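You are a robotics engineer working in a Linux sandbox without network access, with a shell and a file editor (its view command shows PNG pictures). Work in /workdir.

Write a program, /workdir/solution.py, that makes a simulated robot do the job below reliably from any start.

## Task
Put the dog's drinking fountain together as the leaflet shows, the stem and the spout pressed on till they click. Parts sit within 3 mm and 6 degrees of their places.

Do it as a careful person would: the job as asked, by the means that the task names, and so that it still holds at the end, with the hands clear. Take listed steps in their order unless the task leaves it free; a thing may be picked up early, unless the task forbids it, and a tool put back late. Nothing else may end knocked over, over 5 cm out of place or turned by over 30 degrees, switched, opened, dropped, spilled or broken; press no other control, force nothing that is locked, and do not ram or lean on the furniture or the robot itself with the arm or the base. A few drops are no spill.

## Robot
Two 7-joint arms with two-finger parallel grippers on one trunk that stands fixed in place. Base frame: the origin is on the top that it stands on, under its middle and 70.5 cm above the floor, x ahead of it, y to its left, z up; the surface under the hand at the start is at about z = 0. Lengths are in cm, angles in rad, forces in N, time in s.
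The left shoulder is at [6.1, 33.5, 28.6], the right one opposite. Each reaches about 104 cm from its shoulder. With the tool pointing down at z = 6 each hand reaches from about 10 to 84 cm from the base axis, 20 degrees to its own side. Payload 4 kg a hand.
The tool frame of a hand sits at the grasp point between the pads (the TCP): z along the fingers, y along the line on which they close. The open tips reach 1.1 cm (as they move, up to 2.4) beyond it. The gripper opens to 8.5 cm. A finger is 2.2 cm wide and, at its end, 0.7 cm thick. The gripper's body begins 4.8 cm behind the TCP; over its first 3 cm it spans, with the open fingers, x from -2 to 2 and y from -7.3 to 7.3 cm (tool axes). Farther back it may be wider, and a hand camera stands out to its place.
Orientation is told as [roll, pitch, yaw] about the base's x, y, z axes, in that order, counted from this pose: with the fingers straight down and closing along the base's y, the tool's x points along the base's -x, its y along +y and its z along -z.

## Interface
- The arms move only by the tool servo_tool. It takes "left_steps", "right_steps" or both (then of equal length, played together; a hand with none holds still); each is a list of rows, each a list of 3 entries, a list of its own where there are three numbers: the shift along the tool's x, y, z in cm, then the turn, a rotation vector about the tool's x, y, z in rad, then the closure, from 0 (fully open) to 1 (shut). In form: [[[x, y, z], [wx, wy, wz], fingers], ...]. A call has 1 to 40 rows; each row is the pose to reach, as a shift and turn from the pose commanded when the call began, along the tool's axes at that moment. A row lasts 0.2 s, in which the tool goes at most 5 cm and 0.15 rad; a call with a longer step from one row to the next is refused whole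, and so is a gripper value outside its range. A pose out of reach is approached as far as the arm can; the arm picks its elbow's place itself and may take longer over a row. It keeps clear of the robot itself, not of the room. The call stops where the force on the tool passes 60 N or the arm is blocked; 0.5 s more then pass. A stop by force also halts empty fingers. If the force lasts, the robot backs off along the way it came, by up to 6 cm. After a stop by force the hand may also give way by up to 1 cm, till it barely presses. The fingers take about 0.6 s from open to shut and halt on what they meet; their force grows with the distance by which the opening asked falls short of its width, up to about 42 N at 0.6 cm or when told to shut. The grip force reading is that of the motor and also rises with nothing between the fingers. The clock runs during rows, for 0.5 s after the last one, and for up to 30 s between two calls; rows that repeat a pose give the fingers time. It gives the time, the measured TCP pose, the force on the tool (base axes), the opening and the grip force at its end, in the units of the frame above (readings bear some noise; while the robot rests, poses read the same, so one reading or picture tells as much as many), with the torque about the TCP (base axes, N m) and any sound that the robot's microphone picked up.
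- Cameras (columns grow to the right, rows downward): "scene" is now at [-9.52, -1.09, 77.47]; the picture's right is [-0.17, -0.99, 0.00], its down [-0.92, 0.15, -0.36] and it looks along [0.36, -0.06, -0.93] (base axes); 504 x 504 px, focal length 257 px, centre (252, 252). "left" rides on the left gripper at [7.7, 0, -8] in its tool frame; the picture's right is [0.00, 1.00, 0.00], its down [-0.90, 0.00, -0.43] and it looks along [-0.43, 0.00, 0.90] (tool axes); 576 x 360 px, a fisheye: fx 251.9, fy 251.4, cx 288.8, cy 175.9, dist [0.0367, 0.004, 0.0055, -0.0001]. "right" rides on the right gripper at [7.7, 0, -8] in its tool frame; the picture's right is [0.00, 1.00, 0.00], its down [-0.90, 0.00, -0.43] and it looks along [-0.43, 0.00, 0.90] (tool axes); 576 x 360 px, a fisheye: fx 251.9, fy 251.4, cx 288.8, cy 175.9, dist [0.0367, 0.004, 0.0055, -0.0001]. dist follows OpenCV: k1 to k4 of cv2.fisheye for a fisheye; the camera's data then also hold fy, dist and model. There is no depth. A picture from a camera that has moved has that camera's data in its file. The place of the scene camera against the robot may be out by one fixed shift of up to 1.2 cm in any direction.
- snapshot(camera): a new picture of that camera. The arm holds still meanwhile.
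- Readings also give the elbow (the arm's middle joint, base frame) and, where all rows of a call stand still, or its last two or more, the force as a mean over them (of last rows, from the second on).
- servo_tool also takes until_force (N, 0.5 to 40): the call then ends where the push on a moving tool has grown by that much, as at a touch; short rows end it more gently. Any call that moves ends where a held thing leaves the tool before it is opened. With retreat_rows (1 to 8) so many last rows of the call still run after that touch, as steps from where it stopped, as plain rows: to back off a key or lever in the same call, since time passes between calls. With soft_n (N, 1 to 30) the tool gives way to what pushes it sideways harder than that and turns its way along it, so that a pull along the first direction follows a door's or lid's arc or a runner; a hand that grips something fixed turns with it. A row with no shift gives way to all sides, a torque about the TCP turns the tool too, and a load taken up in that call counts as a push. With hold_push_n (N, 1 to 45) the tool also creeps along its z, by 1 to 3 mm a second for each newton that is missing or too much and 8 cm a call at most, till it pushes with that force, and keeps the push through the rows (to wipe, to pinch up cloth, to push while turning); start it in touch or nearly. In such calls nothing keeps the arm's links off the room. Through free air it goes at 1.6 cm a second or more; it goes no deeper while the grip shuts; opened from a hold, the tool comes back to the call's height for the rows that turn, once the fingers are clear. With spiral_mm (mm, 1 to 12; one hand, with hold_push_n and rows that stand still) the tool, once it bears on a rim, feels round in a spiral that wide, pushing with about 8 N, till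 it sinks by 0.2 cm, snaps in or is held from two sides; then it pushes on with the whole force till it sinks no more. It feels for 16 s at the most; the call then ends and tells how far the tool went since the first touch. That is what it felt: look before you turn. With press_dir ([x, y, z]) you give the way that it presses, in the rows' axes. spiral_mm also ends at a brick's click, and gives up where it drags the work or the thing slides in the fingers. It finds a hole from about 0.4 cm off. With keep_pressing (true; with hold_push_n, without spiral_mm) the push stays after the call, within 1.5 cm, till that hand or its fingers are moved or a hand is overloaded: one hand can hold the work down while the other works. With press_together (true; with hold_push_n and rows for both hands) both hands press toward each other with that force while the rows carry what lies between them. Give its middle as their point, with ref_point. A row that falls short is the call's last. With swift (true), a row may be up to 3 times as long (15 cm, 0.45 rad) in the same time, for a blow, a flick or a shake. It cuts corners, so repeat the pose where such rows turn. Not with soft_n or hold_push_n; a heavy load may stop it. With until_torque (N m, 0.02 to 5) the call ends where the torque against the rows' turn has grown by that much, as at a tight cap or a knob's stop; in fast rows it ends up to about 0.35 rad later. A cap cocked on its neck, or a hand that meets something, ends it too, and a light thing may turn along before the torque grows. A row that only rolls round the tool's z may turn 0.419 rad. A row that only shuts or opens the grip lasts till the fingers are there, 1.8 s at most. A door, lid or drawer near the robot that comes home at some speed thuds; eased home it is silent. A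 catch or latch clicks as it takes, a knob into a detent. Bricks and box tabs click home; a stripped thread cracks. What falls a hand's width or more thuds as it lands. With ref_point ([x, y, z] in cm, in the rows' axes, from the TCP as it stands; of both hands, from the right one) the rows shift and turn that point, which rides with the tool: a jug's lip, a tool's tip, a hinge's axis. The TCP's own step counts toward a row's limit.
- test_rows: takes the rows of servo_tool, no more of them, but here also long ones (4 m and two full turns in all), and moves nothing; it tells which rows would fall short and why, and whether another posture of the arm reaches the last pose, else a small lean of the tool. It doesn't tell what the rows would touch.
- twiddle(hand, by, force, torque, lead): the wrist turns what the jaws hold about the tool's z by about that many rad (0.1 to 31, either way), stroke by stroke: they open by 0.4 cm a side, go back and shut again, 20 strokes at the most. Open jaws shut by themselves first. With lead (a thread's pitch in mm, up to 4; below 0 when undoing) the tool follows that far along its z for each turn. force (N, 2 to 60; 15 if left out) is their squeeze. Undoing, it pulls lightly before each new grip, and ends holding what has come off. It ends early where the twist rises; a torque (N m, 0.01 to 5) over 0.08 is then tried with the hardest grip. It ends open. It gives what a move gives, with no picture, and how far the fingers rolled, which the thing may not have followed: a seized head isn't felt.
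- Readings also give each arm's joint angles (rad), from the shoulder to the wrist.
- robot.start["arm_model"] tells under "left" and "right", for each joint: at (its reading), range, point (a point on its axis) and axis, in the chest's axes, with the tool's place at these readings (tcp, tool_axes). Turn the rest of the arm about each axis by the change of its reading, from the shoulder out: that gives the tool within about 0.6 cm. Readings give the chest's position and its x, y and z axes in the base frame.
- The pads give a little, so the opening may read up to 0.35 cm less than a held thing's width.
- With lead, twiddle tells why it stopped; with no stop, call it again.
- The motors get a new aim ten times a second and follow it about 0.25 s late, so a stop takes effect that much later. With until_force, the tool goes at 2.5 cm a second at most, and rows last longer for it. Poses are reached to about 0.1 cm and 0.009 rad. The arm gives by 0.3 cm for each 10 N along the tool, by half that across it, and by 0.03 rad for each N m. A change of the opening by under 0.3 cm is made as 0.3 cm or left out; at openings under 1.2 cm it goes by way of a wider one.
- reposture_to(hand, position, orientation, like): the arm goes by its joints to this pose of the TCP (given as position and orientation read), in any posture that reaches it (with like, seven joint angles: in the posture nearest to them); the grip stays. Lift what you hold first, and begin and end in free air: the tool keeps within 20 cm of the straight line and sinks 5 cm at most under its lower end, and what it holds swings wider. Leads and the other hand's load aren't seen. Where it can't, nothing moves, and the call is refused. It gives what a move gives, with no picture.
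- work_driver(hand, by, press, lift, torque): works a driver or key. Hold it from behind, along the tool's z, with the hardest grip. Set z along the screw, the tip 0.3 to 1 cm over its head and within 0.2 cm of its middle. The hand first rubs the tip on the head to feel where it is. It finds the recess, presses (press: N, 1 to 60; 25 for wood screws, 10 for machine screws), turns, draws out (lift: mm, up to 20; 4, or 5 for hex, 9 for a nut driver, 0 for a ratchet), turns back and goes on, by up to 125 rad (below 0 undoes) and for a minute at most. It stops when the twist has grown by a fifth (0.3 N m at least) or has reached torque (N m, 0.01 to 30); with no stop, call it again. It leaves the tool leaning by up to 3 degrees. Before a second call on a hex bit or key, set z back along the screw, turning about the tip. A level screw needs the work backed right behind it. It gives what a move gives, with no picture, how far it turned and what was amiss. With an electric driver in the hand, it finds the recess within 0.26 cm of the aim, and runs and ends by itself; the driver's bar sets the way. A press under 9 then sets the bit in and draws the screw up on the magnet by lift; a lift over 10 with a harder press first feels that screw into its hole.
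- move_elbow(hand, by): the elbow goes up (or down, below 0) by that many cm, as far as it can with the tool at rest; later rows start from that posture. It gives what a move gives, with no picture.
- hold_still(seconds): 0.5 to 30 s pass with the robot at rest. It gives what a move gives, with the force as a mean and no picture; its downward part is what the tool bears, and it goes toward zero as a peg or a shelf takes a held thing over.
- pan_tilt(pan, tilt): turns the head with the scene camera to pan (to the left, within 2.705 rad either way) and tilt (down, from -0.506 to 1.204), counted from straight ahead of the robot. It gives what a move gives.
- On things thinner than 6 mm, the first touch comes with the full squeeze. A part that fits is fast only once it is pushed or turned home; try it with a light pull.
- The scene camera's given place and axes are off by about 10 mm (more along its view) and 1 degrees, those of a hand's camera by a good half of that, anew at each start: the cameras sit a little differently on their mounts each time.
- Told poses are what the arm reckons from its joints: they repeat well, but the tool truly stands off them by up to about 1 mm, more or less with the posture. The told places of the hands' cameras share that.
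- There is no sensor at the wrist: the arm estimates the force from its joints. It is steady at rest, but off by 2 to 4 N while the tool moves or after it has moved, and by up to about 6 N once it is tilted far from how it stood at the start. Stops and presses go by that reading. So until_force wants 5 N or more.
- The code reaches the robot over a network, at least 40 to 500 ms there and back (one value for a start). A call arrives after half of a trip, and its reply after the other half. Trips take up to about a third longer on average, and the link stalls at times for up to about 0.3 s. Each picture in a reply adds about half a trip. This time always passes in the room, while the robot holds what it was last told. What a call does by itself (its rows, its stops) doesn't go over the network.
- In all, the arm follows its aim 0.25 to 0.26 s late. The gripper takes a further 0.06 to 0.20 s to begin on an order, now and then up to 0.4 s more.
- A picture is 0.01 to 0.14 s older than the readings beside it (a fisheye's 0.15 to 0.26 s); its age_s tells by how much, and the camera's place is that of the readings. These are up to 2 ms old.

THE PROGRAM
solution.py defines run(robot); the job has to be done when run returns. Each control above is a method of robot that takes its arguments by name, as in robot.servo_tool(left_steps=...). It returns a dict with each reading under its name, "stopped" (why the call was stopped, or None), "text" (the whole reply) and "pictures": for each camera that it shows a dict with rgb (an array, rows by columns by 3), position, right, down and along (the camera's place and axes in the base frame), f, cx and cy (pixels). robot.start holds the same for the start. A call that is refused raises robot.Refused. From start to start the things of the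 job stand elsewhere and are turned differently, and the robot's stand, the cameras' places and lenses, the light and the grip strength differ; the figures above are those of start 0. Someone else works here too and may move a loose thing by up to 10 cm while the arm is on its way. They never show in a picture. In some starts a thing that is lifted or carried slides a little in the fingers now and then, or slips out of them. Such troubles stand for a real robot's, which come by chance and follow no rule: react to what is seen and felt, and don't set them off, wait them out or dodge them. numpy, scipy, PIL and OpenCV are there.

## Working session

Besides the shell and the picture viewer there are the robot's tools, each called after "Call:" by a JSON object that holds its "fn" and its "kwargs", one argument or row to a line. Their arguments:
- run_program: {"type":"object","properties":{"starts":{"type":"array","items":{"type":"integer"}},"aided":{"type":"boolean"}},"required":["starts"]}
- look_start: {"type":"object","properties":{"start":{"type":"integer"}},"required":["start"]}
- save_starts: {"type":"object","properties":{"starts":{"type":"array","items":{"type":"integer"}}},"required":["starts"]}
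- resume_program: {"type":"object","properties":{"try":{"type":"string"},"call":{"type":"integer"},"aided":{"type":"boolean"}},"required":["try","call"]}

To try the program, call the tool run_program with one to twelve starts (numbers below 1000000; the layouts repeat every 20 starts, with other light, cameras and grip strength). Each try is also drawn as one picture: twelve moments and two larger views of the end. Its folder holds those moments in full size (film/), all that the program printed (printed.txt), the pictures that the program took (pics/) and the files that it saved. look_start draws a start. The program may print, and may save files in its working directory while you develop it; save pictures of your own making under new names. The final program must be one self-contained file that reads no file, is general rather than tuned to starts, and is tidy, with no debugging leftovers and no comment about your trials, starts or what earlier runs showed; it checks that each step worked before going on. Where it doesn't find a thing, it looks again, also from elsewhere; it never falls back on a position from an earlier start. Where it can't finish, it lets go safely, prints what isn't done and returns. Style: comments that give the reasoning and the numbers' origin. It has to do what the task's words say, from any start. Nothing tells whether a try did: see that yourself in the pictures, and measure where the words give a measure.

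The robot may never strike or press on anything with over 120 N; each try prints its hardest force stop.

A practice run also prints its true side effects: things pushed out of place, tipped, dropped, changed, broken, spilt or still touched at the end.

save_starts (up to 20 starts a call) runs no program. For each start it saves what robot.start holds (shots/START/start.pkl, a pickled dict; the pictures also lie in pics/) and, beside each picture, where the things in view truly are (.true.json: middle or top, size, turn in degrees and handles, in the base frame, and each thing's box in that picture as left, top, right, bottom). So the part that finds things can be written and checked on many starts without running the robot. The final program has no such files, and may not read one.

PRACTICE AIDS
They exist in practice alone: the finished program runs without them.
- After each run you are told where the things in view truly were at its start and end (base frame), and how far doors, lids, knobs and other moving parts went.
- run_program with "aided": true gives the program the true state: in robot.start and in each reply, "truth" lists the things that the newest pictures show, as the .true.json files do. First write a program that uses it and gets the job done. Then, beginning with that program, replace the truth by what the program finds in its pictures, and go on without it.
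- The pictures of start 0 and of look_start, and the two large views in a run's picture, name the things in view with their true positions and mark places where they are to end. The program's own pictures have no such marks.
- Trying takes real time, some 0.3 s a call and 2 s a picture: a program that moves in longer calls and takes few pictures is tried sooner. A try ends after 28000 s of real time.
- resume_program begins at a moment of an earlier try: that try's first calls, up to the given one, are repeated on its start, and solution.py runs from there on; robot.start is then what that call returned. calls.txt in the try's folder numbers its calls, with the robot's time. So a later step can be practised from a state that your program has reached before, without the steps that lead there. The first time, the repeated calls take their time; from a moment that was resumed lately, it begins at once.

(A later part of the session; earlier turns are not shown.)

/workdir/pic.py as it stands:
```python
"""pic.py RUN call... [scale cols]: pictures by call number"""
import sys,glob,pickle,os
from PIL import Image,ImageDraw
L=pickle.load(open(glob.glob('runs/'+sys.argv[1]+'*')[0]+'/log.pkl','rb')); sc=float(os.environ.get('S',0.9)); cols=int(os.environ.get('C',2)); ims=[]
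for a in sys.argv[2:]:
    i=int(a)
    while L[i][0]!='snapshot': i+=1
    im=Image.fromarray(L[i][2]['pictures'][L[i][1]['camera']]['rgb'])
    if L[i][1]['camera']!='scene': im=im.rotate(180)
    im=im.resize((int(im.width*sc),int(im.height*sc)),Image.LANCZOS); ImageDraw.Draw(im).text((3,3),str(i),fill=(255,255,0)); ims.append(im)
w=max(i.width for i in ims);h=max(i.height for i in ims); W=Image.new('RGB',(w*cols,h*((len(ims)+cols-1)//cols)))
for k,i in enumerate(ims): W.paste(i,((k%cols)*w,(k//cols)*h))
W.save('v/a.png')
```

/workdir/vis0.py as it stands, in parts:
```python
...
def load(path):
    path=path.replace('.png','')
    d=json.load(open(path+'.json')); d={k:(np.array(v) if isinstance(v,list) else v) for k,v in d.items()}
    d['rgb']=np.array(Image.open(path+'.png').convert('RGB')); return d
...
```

```bash
cd /workdir && grep -A400 "dropping" runs/024_start34/dev.txt | grep -v " spot [^p]" | cut -c1-220 | head -50
```

```text
FAULT: dropping pump [17.09 22.69  7.59]
  .43 grip pump 0.00 [-0.84  0.03  3.91] err [ 11.05 -33.67  10.45] tilt 1/0
the pump has left the fingers
  .45 spot pump 0.73 [16.67 22.39  0.4 ] err [-0.13 -0.01 -0.  ] tilt 0/0
  .49 close pump 0.67 [17.09 22.12  0.12] err [ 0.08 -0.08 -0.3 ] tilt 7/0
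  .51 explore pump 0.68 [16.97 22.16  0.21] err [ 0.01 -0.05 -0.2 ] tilt 6/0
  .53 spot pump 0.64 [16.64 22.28  0.4 ] err [-0.16 -0.12 -0.  ] tilt 0/0
  .57 close pump 0.45 [15.91 21.66  1.34] err [-0.46 -0.32  0.86] tilt 15/0
  .59 explore pump 0.68 [16.96 22.11  0.37] err [ 0.03 -0.09 -0.05] tilt 6/0
  .62 spot pump 0.74 [16.84 22.56  0.4 ] err [ 0.04  0.16 -0.  ] tilt 0/0
  .67 spot pump 0.65 [16.65 22.35  0.4 ] err [-0.15 -0.05 -0.  ] tilt 0/0
  .73 close pump 0.33 [14.66 23.37  2.59] err [-0.1  -0.08 -0.19] tilt 92/0
  .75 explore pump 0.68 [16.99 22.13  0.26] err [ 0.05 -0.1  -0.15] tilt 5/0
   repost 252.1 left [-1.244, 0.552, -1.826, 1.803, 0.532, 1.503, 2.178] [11.69, 53.79, 64.71]
  .83 spot pump 0.79 [16.66 22.37  0.4 ] err [-0.14 -0.03 -0.  ] tilt 0/0
  .87 close pump 0.00 [ 19.01 -20.35   1.98] err [  2.58 -41.53   1.19] tilt 34/0
  .89 explore pump 0.00 [ 22.71 -19.87   0.51] err [  5.85 -41.86   0.07] tilt 10/0
  .93 close pump 0.43 [15.74 20.85  1.45] err [-0.58 -0.79  0.87] tilt 23/0
  .95 explore pump 0.68 [16.96 22.24  0.26] err [ 0.02 -0.04 -0.14] tilt 5/0
  .97 spot pump 0.93 [16.64 22.32  0.4 ] err [-0.16 -0.08 -0.  ] tilt 0/0
  .100 spot pump 0.65 [16.51 22.65  0.4 ] err [-0.29  0.25 -0.  ] tilt 0/0
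   #109 t=376.6 ['stops so far: 1, the hardest at 64 N', 'stopped in row 2 (right hand): the force on the tool passed its limit at 64 N (the readings are from after the stop); the commanded pose is now the measured one']
the pump isn't found; not done: pump, foam sleeve, stem, filter holder, first filter, second filter, dish, spout
   #110 t=380.0 ['stops so far: 1, the hardest at 64 N']
   #111 t=381.0 ['stops so far: 1, the hardest at 64 N']
lowest elbow 33.8 cpu 225 t 381.0
```

```bash
cd /workdir && python3 - <<'E'
import pickle,glob,numpy as np
np.set_printoptions(precision=2,suppress=True,linewidth=200)
L=pickle.load(open('runs/024_start34/log.pkl','rb'))
for i in range(101,112):
    n,kw,r=L[i]; h='right'
    print(i,n,list(kw)[:1],r.get('time'),r.get(h+'_position'),r.get(h+'_orientation'),r.get(h+'_elbow'),r.get(h+'_joint angles'),r.get(h+'_force'))
E
S=1.1 python3 pic.py 024_start34 47 49 51 106
```

```text
101 servo_tool ['right_steps'] 346.4 [39.14, -21.96, 24.02] [0.002, 0.183, -0.004] [26.6, -46.32, 62.81] [-0.532, 0.637, -1.302, 1.721, 0.49, 1.405, 2.26] [0.3, -1.1, -2.1]
102 snapshot ['camera'] None None None None None None
103 servo_tool ['right_steps'] 357.3 [22.33, -50.25, 24.03] [0.002, 0.176, -0.991] [-3.39, -49.31, 66.2] [-2.03, 0.48, -1.6, 2.032, 0.391, 1.306, 2.402] [0.0, 0.5, -1.1]
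104 snapshot ['camera'] None None None None None None
105 servo_tool ['right_steps'] 365.8 [36.32, -50.11, 24.01] [0.001, 0.183, -1.003] [9.29, -56.1, 63.6] [-1.389, 0.6, -1.264, 1.735, 0.44, 1.36, 2.159] [-1.4, 0.1, -1.4]
106 snapshot ['camera'] None None None None None None
107 servo_tool ['right_steps'] 374.5 [34.01, -72.22, 15.24] [-0.028, 0.169, -1.506] [8.2, -65.01, 55.8] [-1.477, 0.88, -0.958, 1.41, 0.595, 1.339, 2.122] [-2.0, 1.0, 21.1]
108 servo_tool ['right_steps'] 375.5 [34.03, -72.24, 15.19] [-0.037, 0.164, -1.512] [8.4, -64.99, 55.91] [-1.47, 0.878, -0.951, 1.41, 0.597, 1.339, 2.115] [-4.0, -0.3, 40.6]
109 servo_tool ['right_steps'] 376.6 [34.01, -72.36, 15.17] [-0.037, 0.162, -1.515] [8.49, -64.81, 56.01] [-1.468, 0.873, -0.944, 1.41, 0.593, 1.337, 2.117] [-0.3, 0.7, 2.4]
110 servo_tool ['right_steps'] 380.0 [31.69, -50.04, 29.12] [0.009, 0.185, -0.297] [6.1, -54.89, 64.49] [-1.513, 0.564, -1.497, 1.724, 0.496, 1.569, 2.772] [0.4, -0.6, -0.9]
111 servo_tool ['right_steps'] 381.0 [31.93, -49.97, 29.0] [0.005, 0.202, -0.299] [6.9, -55.2, 64.3] [-1.478, 0.572, -1.475, 1.71, 0.497, 1.587, 2.761] [-0.7, -0.5, -0.4]
```

View /workdir/v/a.png

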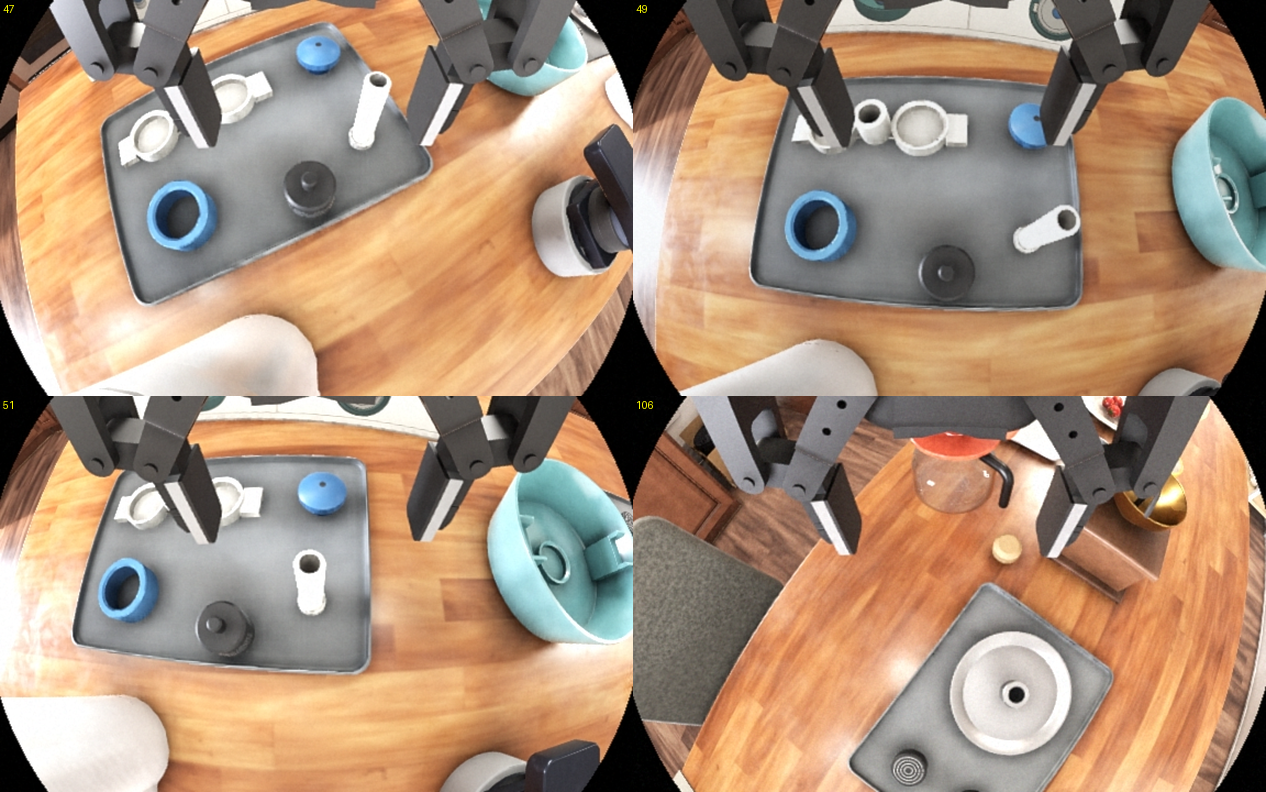

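```bash
cd /workdir && grep -A400 "dropping" runs/024_start26/dev.txt | grep -v " spot " | cut -c1-150 | head -90
```

```text
FAULT: dropping foam sleeve [24.51 17.59 10.86]
   #62 t=146.0 ['heard: thud']
  .66 grip foam sleeve 0.08 [-0.36 -0.    2.74] err [  8.28 -33.32  10.49] tilt 1/0
the foam sleeve has left the fingers
  .73 close foam sleeve 0.96 [24.49 17.6   0.35] err [-0.01  0.   -0.05] tilt 0/0
  .75 explore foam sleeve 0.95 [24.48 17.63  0.34] err [-0.01  0.01 -0.06] tilt 1/0
  .75 plan foam sleeve left yaw 1.05 lean -0.15 cost 0.98 [24.41 17.45  3.03]
  .77 confirm foam sleeve 1.00 [24.53 17.62  0.4 ] err [0.03 0.02 0.  ] tilt 0/0
  .79 confirm foam sleeve 1.00 [24.53 17.62  0.4 ] err [0.03 0.02 0.  ] tilt 0/0
  .83 grip foam sleeve 0.89 [0.19 0.   2.7 ] err [-0.01 -0.02 -0.02] tilt 1/0
  .83 basin  1.00 [ 27.8  -15.78   0.01] err [-0.    0.02] yaw -0.4
  .85 grip foam sleeve 0.93 [0.2  0.   2.69] err [-0.04  0.01  0.03] tilt 1/0
  .87 down foam sleeve short -0.04 F [-0.4  0.1 -0.2] at [ 27.76 -15.83   3.16] yaw 0.00 lean -0.15
  .93 basin  1.00 [ 27.77 -15.81  -0.  ] err [-0.03 -0.01] yaw -0.4
  .93 close foam sleeve 1.00 [ 27.77 -15.81   1.61] err [-0.    0.04  0.01] tilt 2/0
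  .99 close stem 0.98 [23.38  7.77  0.41] err [-0.    0.06 -0.09] tilt 0/0
  .99 plan stem left yaw 0.26 lean -0.00 cost 0.56 [23.41  7.74  5.51]
  .101 confirm stem 0.97 [23.46  7.77  0.4 ] err [ 0.06  0.07 -0.1 ] tilt 0/0
  .103 confirm stem 0.84 [23.45  7.78  0.4 ] err [ 0.05  0.08 -0.1 ] tilt 0/0
  .107 grip stem 0.98 [ 0.05 -0.03  5.05] err [ 0.    0.01 -0.01] tilt 1/0
  .107 basin  1.00 [ 27.77 -15.79  -0.01] err [-0.03  0.01] yaw -0.4
  .109 grip stem 0.91 [ 0.06 -0.02  5.05] err [-0.02  0.01 -0.01] tilt 1/0
  .111 down stem short 0.20 F [ 1.3  0.5 -0.1] at [ 27.76 -15.86   4.4 ] yaw -0.00 lean -0.00
  .112 pressed stem 15
   #113 t=257.6 ['heard: snap']
  .113 pressed stem 25
  .120 basin  1.00 [ 27.77 -15.78   0.02] err [-0.03  0.02] yaw -0.4
  .120 close stem 0.97 [ 27.7  -15.81   4.25] err [ 0.03  0.08 -0.05] tilt 0/0
  .126 close filter holder 0.90 [32.57 22.14  0.43] err [-0.02  0.04  0.03] tilt 0/0 yaw 0.6
  .126 plan filter holder left yaw 1.62 lean -0.00 cost 0.75 [32.59 22.14  3.94]
  .128 confirm filter holder 0.95 [32.6  22.18  0.4 ] err [0.   0.08 0.  ] tilt 0/0 yaw 0.5
  .130 confirm filter holder 0.78 [32.61 22.23  0.4 ] err [0.01 0.13 0.  ] tilt 0/0 yaw 0.5
  .134 grip filter holder 0.83 [-0.04 -0.01  3.59] err [-0.    0.07  0.03] tilt 1/0 yaw -0.3
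  .134 basin  1.00 [ 27.79 -15.77   0.  ] err [-0.01  0.03] yaw -0.4
  .134 mate stem 0.98 [ 27.77 -15.83   4.2 ] err [ 0.07  0.07 -0.1 ] tilt 0/0
  .136 grip filter holder 0.85 [-0.03 -0.    3.58] err [0.04 0.   0.03] tilt 1/0 yaw -0.3
  .138 down filter holder short 0.05 F [ 0.8 -0.5 -0.3] at [ 27.72 -15.83   5.25] yaw 1.43 lean -0.01
  .144 basin  1.00 [ 27.78 -15.81   0.02] err [-0.02 -0.01] yaw -0.4
  .144 close filter holder 0.80 [ 27.69 -15.88   5.22] err [-0.    0.01  0.02] tilt 0/0 yaw -0.4
  .151 close first filter 1.00 [ 33.39 -36.55   0.43] err [-0.02 -0.16  0.03] tilt 1/0
  .151 plan first filter right yaw -0.26 lean -0.00 cost 1.10 [ 33.38 -36.58   3.62]
  .153 confirm first filter 1.00 [ 33.43 -36.59   0.4 ] err [ 0.03 -0.19  0.  ] tilt 0/0
  .155 confirm first filter 1.00 [ 33.43 -36.58   0.4 ] err [ 0.03 -0.18  0.  ] tilt 0/0
  .159 grip first filter 0.94 [-0.04 -0.01  3.27] err [-0.06 -0.17 -0.02] tilt 1/0
  .159 basin  1.00 [ 27.78 -15.99   0.05] err [-0.02 -0.19] yaw -0.4
  .159 mate stem 0.86 [ 27.73 -16.04   4.2 ] err [ 0.03 -0.14 -0.1 ] tilt 0/0
  .159 mate filter holder 0.90 [ 27.66 -16.13   5.2 ] err [-0.04 -0.23  0.  ] tilt 0/0 yaw -0.3
  .161 grip first filter 0.76 [-0.05  0.03  3.27] err [ 0.01 -0.23  0.01] tilt 1/0
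  .163 down first filter short -0.03 F [1.9 0.7 1.3] at [ 27.11 -20.26   5.57] yaw -1.50 lean 0.00
  .169 basin  1.00 [ 27.76 -15.98   0.04] err [-0.04 -0.18] yaw -0.4
  .169 close first filter 0.84 [ 27.08 -20.21   5.52] err [-0.01 -0.12 -0.08] tilt 1/0
  .175 close second filter 1.00 [ 24.41 -37.04   0.42] err [ 0.01 -0.14  0.02] tilt 0/0
  .175 plan second filter right yaw -0.26 lean 0.22 cost 1.65 [ 24.71 -37.13   3.74]
  .177 confirm second filter 0.99 [ 24.42 -37.04   0.4 ] err [ 0.02 -0.14  0.  ] tilt 0/0
  .179 confirm second filter 1.00 [ 24.42 -37.05   0.4 ] err [ 0.02 -0.15  0.  ] tilt 0/0
  .183 grip second filter 0.99 [-0.5  -0.01  3.64] err [ 0.04 -0.1  -0.05] tilt 1/0
  .183 basin  1.00 [ 27.76 -15.93   0.04] err [-0.04 -0.13] yaw -0.4
  .183 mate stem 0.97 [ 27.73 -16.     4.2 ] err [ 0.03 -0.1  -0.1 ] tilt 0/0
  .183 mate filter holder 0.86 [ 27.68 -15.94   5.2 ] err [-0.02 -0.04 -0.  ] tilt 0/0 yaw -0.7
  .185 grip second filter 0.94 [-0.51  0.    3.67] err [ 0.04 -0.19 -0.09] tilt 1/0
  .187 down second filter short -0.03 F [ 1.  -0.3  1.2] at [ 28.36 -11.75   5.57] yaw 1.00 lean 0.23
  .193 basin  1.00 [ 27.78 -15.97   0.04] err [-0.02 -0.17] yaw -0.4
  .193 close second filter 0.78 [ 28.31 -11.76   5.54] err [ 0.03 -0.18 -0.06] tilt 1/0
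  .199 close dish 0.93 [ 29.65 -51.28   0.33] err [-0.06 -0.18 -0.07] tilt 0/0
  .199 plan dish right yaw -1.57 lean -0.15 cost 0.93 [ 29.65 -51.06   3.62]
  .201 confirm dish 0.87 [ 29.66 -51.36   0.4 ] err [-0.04 -0.26  0.  ] tilt 0/0
  .203 confirm dish 0.83 [ 29.65 -51.36   0.4 ] err [-0.05 -0.26  0.  ] tilt 0/0
  .207 grip dish 0.89 [0.2  0.01 3.23] err [ 0.01 -0.18 -0.03] tilt 1/0
  .207 basin  1.00 [ 27.77 -15.99   0.04] err [-0.03 -0.19] yaw -0.4
  .207 mate stem 0.50 [ 27.76 -16.05   4.2 ] err [ 0.06 -0.15 -0.1 ] tilt 0/0
  .207 mate filter holder 0.91 [ 27.71 -16.04   5.2 ] err [ 0.01 -0.14 -0.  ] tilt 0/0 yaw -0.6
  .210 grip dish 0.90 [0.2  0.01 3.23] err [ 0.01 -0.12 -0.04] tilt 1/0
  .212 down dish short -0.09 F [-0.5  0.2  0.2] at [ 27.74 -16.11   8.11] yaw -0.00 lean -0.15
  .218 basin  0.99 [ 27.76 -15.94   0.02] err [-0.04 -0.14] yaw -0.4
  .218 close dish 0.93 [ 27.7  -16.07   8.18] err [-0.01 -0.17 -0.02] tilt 0/0
  .225 close spout 1.00 [33.39  7.68  0.46] err [-0.   -0.03  0.01] tilt 0/0
  .225 plan spout left yaw -0.00 lean -0.00 cost 0.36 [33.4   7.66  3.49]
  .227 confirm spout 0.97 [33.44  7.67  0.4 ] err [ 0.04 -0.03 -0.05] tilt 0/0
  .229 confirm spout 0.97 [33.47  7.67  0.4 ] err [ 0.07 -0.03 -0.05] tilt 0/0
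FAULT: dropping spout [31.22  7.65  7.73]
   #233 t=476.5 ['the left forearm leant on something, up to 4 N']
  .238 grip spout 0.03 [-0.01  0.05  2.97] err [ -5.07 -22.4   13.55] tilt 1/90
the spout has left the fingers
  .244 close spout 0.37 [36.32  5.7   2.15] err [ 0.06 -0.58 -0.34] tilt 86/90
  .246 explore spout 0.76 [39.2   6.38  2.22] err [-0.11  0.   -0.06] tilt 78/90
  .246 plan spout left yaw -0.02 lean -0.60 cost 2.73 [36.29  6.43  3.82]
  .248 confirm spout 0.73 [38.95  6.45  2.22] err [-0.37  0.08 -0.06] tilt 78/90
  .249 confirm spout 0.72 [38.93  6.46  2.22] err [-0.39  0.09 -0.06] tilt 78/90
  .251 confirm spout 0.75 [39.44  6.42  2.22] err [ 0.12  0.04 -0.06] tilt 78/90
the spout isn't where it was seen
```

```bash
cd /workdir && grep -A400 "dropping" runs/024_start22/dev.txt | grep -v " spot " | cut -c1-150 | head -34;  grep -A400 "dropping" runs/024_start29/dev.txt | grep -v " spot " | grep "stem\|spout" | grep -v mate | cut -c1-150 | head -50
```

```text
FAULT: dropping stem [24.5   8.82 10.93]
   #86 t=148.6 ['heard: thud']
  .90 grip stem 0.08 [-0.21  0.04  5.53] err [ -2.53 -10.14  13.81] tilt 1/92
the stem has left the fingers
  .96 close stem 0.24 [43.27 13.5   0.31] err [12.95  5.47  3.5 ] tilt 2/92
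  .98 explore stem 0.31 [45.    9.63  8.44] err [15.87  4.11  4.34] tilt 138/92
  .104 close stem 0.85 [26.43  8.79  1.22] err [ 0.05 -0.    0.13] tilt 91/92
  .106 explore stem 0.86 [26.43  8.78  1.13] err [ 0.05 -0.01  0.04] tilt 91/92
  .106 plan stem left yaw -0.19 lean 0.75 cost 11.36 [31.45  7.81  2.68]
   #107 t=240.2 ['the left forearm leant on something, up to 11 N']
  .109 confirm stem 0.92 [26.46  8.76  1.13] err [ 0.08 -0.04  0.04] tilt 91/92
something is in the way of the fingers at the stem
  .117 close stem 0.83 [26.44  8.76  1.07] err [ 0.07 -0.03  0.06] tilt 90/92
  .119 explore stem 0.84 [26.45  8.76  1.08] err [ 0.08 -0.04  0.03] tilt 91/92
  .119 plan stem left yaw -0.19 lean 0.75 cost 13.01 [31.48  7.79  2.65]
  .122 confirm stem 0.85 [26.43  8.75  1.08] err [ 0.05 -0.05  0.03] tilt 91/92
something is in the way of the fingers at the stem
  .130 close stem 0.84 [26.42  8.78  1.18] err [ 0.04 -0.02  0.11] tilt 91/92
  .132 explore stem 0.85 [26.43  8.77  1.08] err [ 0.05 -0.03  0.03] tilt 91/92
  .132 plan stem left yaw -0.19 lean 0.75 cost 14.52 [31.45  7.8   2.64]
  .134 confirm stem 0.84 [26.41  8.78  1.08] err [ 0.03 -0.02  0.03] tilt 91/92
something is in the way of the fingers at the stem
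  .142 close stem 0.85 [26.42  8.76  1.09] err [ 0.04 -0.02  0.08] tilt 90/92
  .144 explore stem 0.84 [26.43  8.76  1.12] err [ 0.05 -0.03  0.07] tilt 91/92
  .144 plan stem left yaw -0.19 lean 0.75 cost 15.94 [31.45  7.8   2.68]
  .146 confirm stem 0.95 [26.45  8.76  1.12] err [ 0.08 -0.04  0.07] tilt 91/92
   #147 t=343.2 ['the left forearm leant on something, up to 8 N']
  .148 confirm stem 0.98 [26.41  8.76  1.12] err [ 0.04 -0.03  0.07] tilt 91/92
  .149 setdown stem left ('yaw -0.00 lean 0.73 tilt 1.57', array([17.58, 34.71,  1.55]))
  .159 close stem 0.89 [17.61 34.45  1.46] err [ 0.01 -0.    0.03] tilt 90/92
  .161 explore stem 0.92 [17.6  34.45  1.49] err [-0.   -0.    0.03] tilt 91/92
  .161 plan stem left yaw 0.01 lean 0.30 cost 11.36 [22.24 34.5   3.16]
  .163 confirm stem 0.88 [17.59 34.44  1.49] err [-0.01 -0.02  0.03] tilt 91/92
  .165 confirm stem 0.88 [17.52 34.42  1.49] err [-0.08 -0.04  0.03] tilt 91/92
FAULT: dropping stem [29.9  -6.24 10.75]
  .91 grip stem 0.00 [-0.83  0.03  5.13] err [-0.24  0.02 10.05] tilt 1/0
the stem has left the fingers
  .97 close stem 0.29 [41.37 13.22  1.08] err [11.81 20.85 -0.1 ] tilt 21/0
  .99 explore stem 0.43 [42.91 14.53  9.7 ] err [13.14 19.65  0.55] tilt 165/0
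  .103 close stem 0.27 [12.94 27.34  1.18] err [-17.28  29.35  -4.07] tilt 92/0
  .105 explore stem 0.34 [ 5.47 26.89  0.13] err [-20.38  32.53  -4.71] tilt 86/0
  .111 close stem 0.17 [41.82 37.98  0.55] err [ 9.95 45.22 -0.94] tilt 31/0
  .113 explore stem 0.38 [41.7  45.58  0.94] err [11.71 47.59 -4.51] tilt 95/0
  .117 close stem 0.30 [12.91 26.75  0.57] err [-17.32  28.78  -4.07] tilt 84/0
  .119 explore stem 0.33 [ 5.45 26.83  0.24] err [-20.36  33.    -4.56] tilt 86/0
  .126 close stem 0.90 [29.9 -6.   1.1] err [-0.11  0.18  0.2 ] tilt 0/0
  .128 explore stem 0.82 [29.88 -5.97  0.87] err [-0.13  0.18 -0.03] tilt 1/0
  .128 plan stem right yaw 0.79 lean -0.00 cost 1.53 [29.85 -6.08  5.99]
  .130 confirm stem 0.88 [29.88 -6.07  0.87] err [-0.12  0.13 -0.03] tilt 0/0
  .132 confirm stem 0.75 [29.79 -6.17  0.87] err [-0.21  0.03 -0.03] tilt 0/0
  .136 grip stem 1.00 [0.13 0.   5.07] err [-0.18  0.09  0.04] tilt 1/0
  .138 grip stem 0.90 [ 0.12 -0.    5.08] err [-0.18  0.07  0.06] tilt 1/0
  .140 down stem short 1.19 F [-0.7  2.2  1.5] at [24.89 -6.01  5.39] yaw -0.00 lean -0.01
  .141 grip stem 0.90 [ 0.12 -0.    5.08] err [-0.2   0.1   0.02] tilt 1/0
  .142 down stem short 0.25 F [-1.4  1.3  2.2] at [24.71 -6.08  4.45] yaw -0.00 lean 0.01
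  .143 pressed stem 15
  .144 pressed stem 25
  .151 close stem 0.95 [24.74 -6.09  4.27] err [-0.17  0.09 -0.03] tilt 0/0
  .257 close spout 1.00 [29.12 18.22  0.41] err [-0.07 -0.08 -0.04] tilt 0/0
  .257 plan spout left yaw -0.00 lean -0.00 cost 0.36 [29.14 18.21  3.49]
  .259 confirm spout 0.93 [29.15 18.23  0.4 ] err [-0.05 -0.07 -0.05] tilt 0/0
  .261 confirm spout 0.98 [29.12 18.22  0.4 ] err [-0.08 -0.08 -0.05] tilt 0/0
FAULT: dropping spout [29.92 -6.27 14.49]
  .269 grip spout 0.09 [0.04 0.05 3.61] err [0.36 0.18 5.48] tilt 1/1
the spout has left the fingers
  .275 close spout 0.15 [40.89 43.35  0.6 ] err [11.37 49.65 -7.95] tilt 4/1
  .277 explore spout 0.25 [43.82 43.49 -0.01] err [13.5  50.41 -8.91] tilt 39/1
  .283 close spout 0.16 [40.79 43.21  0.71] err [11.28 49.53 -7.84] tilt 3/1
  .285 explore spout 0.24 [43.55 42.99  1.03] err [12.54 49.56 -8.75] tilt 78/1
  .292 close spout 0.97 [29.45 -6.25  8.57] err [-0.08  0.14  0.02] tilt 1/1
  .294 explore spout 0.96 [29.45 -6.25  8.54] err [-0.08  0.14 -0.01] tilt 1/1
  .294 plan spout right yaw -0.79 lean -0.00 cost 1.43 [29.4  -6.27 11.63]
  .296 confirm spout 0.91 [29.42 -6.29  8.54] err [-0.08  0.11 -0.01] tilt 0/1
  .298 confirm spout 0.93 [29.35 -6.3   8.54] err [-0.15  0.1  -0.01] tilt 0/1
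  .302 grip spout 0.96 [ 0.08 -0.01  3.12] err [-0.13  0.09  0.04] tilt 1/0
  .304 grip spout 0.93 [ 0.08 -0.01  3.12] err [-0.18  0.13  0.  ] tilt 1/0
  .306 down spout short 0.21 F [-1.4  0.8  2.4] at [24.78 -6.07 11.51] yaw -0.00 lean -0.00
  .307 pressed spout 15
  .308 pressed spout 25
  .315 close spout 1.00 [24.84 -6.04 11.36] err [-0.07  0.16  0.01] tilt 0/0
```

```bash
cd /workdir && grep -A400 "^  .251 " runs/024_start26/dev.txt | grep -v " spot \| mate " | cut -c1-150 | head -70; S=0.8 C=3 python3 pic.py 024_start26 244 251 265 274 280 285
```

```text
  .251 confirm spout 0.75 [39.44  6.42  2.22] err [ 0.12  0.04 -0.06] tilt 78/90
the spout isn't where it was seen
  .258 close spout 0.85 [39.19  6.36  2.21] err [-0.12  0.01 -0.07] tilt 78/90
  .260 explore spout 0.79 [39.18  6.39  2.25] err [-0.13  0.02 -0.01] tilt 77/90
  .260 plan spout left yaw -0.02 lean -0.38 cost 4.15 [36.45  6.45  4.05]
  .262 confirm spout 0.66 [39.43  6.39  2.25] err [ 0.12  0.02 -0.01] tilt 77/90
  .263 confirm spout 0.58 [38.98  6.43  2.25] err [-0.33  0.07 -0.01] tilt 77/90
the spout isn't where it was seen
  .270 close spout 0.82 [39.16  6.35  2.21] err [-0.15  0.01 -0.07] tilt 78/90
  .272 explore spout 0.78 [39.17  6.38  2.23] err [-0.14  0.01 -0.05] tilt 78/90
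  .272 plan spout left yaw -0.02 lean -0.08 cost 5.53 [36.75  6.43  4.11]
  .274 confirm spout 0.68 [39.39  6.41  2.23] err [ 0.07  0.04 -0.05] tilt 78/90
  .276 confirm spout 0.59 [39.42  6.4   2.23] err [ 0.1   0.03 -0.05] tilt 78/90
  .280 grip spout 0.59 [-2.01  0.04  2.05] err [-0.05 -0.03  0.34] tilt 1/12
  .280 basin  0.00 [ 27.75 -15.89   0.  ] err [-0.05 -0.09] yaw -0.4
the basin doesn't show where it was; looking for it
  .282 basin  0.17 [ 27.78 -15.82   0.  ] err [-0.02 -0.02] yaw 23.4
  .284 grip spout 0.58 [-2.19 -0.01  2.1 ] err [-0.02 -0.09  0.16] tilt 1/12
  .286 down spout short 1.81 F [ 2.2  1.2 -0.8] at [ 27.76 -15.91  13.11] yaw 1.00 lean 1.30
  .287 grip spout 0.56 [-2.18  0.02  2.09] err [-0.05 -0.09  0.14] tilt 1/11
   #288 t=649.7 ['the left tool went since the first touch: [0.0, -0.03, -0.01]']
  .288 down spout short 1.76 F [1.6 1.7 8. ] at [ 27.74 -15.99  13.06] yaw 1.02 lean 1.30
the spout stops 1.8 cm above its place; lining it up again
  .292 grip spout 0.48 [-2.19 -0.    2.09] err [-0.05 -0.14  0.15] tilt 1/11
  .292 basin  0.00 [ 27.77 -15.88   0.02] err [-0.03 -0.08] yaw 23.4
the basin doesn't show where it was; looking for it
  .294 basin  0.17 [ 27.77 -15.81   0.  ] err [-0.03 -0.01] yaw -86.9
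  .296 grip spout 0.58 [-2.17 -0.01  2.09] err [-0.06 -0.17  0.17] tilt 1/12
  .298 down spout short 1.86 F [1.2 0.  0.1] at [ 27.82 -15.81  13.16] yaw 1.00 lean 1.29
  .299 grip spout 0.49 [-2.18  0.02  2.08] err [-0.07 -0.07  0.17] tilt 1/11
   #300 t=686.7 ['the left tool went since the first touch: [0.01, -0.07, 0.0]']
  .300 down spout short 1.79 F [0.7 1.8 7. ] at [ 27.84 -15.9   13.09] yaw 1.02 lean 1.30
the spout stops 1.8 cm above its place; lining it up again
  .304 grip spout 0.51 [-2.19  0.02  2.08] err [-0.05 -0.09  0.16] tilt 1/11
  .304 basin  1.00 [ 27.79 -15.91   0.02] err [-0.01 -0.11] yaw -86.9
  .306 grip spout 0.60 [-2.19 -0.01  2.08] err [-0.01 -0.17  0.11] tilt 1/11
  .308 down spout short 1.81 F [2.4 0.3 1.2] at [ 27.86 -16.01  13.11] yaw 1.00 lean 1.29
  .309 grip spout 0.51 [-2.14  0.02  2.05] err [-0.05 -0.06  0.21] tilt 1/11
   #310 t=715.4 ['the left tool went since the first touch: [-0.02, 0.08, -0.03]']
  .310 down spout short 1.83 F [ 1.2 -0.5  5.9] at [ 27.83 -15.89  13.13] yaw 1.02 lean 1.30
the spout stops 1.8 cm above its place; lining it up again
the spout doesn't go in
  .310 setdown spout left ('yaw -0.00 lean 0.89 tilt 0.40', array([23.68, 15.73,  0.98]))
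  .324 close spout 1.00 [24.6  15.68  0.51] err [ 0.01 -0.03  0.06] tilt 0/0
  .326 explore spout 1.00 [24.6  15.69  0.5 ] err [ 0.01 -0.03  0.05] tilt 1/0
  .326 plan spout left yaw 1.57 lean -0.38 cost 1.56 [24.61 15.15  3.65]
  .328 confirm spout 0.00 [24.31 15.19  0.4 ] err [-7.99  1.99 -0.45] tilt 0/63
the spout isn't where it was seen
  .335 close spout 0.42 [32.02 14.92  2.32] err [0.1  0.22 0.01] tilt 86/63
  .337 explore spout 0.90 [31.06 13.41  1.47] err [ 0.03  0.02 -0.06] tilt 56/63
  .337 plan spout left yaw -0.15 lean 0.60 cost 5.29 [33.44 13.05  3.72]
  .339 confirm spout 0.93 [31.07 13.42  1.47] err [ 0.04  0.03 -0.06] tilt 56/63
  .341 confirm spout 0.96 [31.1  13.41  1.47] err [ 0.07  0.02 -0.06] tilt 56/63
  .345 grip spout 0.52 [ 0.68 -0.07  3.26] err [0.08 0.03 0.02] tilt 1/8
  .345 basin  0.97 [ 27.79 -15.78   0.02] err [-0.01  0.02] yaw -86.9
  .348 grip spout 0.64 [0.68 0.01 3.26] err [0.11 0.05 0.02] tilt 1/8
  .352 down spout short 0.29 F [ 2.   1.8 -0.1] at [ 27.93 -15.85  11.59] yaw 0.01 lean -0.38
  .353 pressed spout 15
  .354 pressed spout 25
   #355 t=833.9 ['heard: snap']
  .355 pressed spout 35
  .362 basin  1.00 [ 27.78 -15.78   0.03] err [-0.02  0.02] yaw -86.9
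  .362 close spout 0.97 [ 27.81 -15.96  11.34] err [ 0.02  0.02 -0.01] tilt 1/1
lowest elbow 36.91 cpu 157 t 850.8
```

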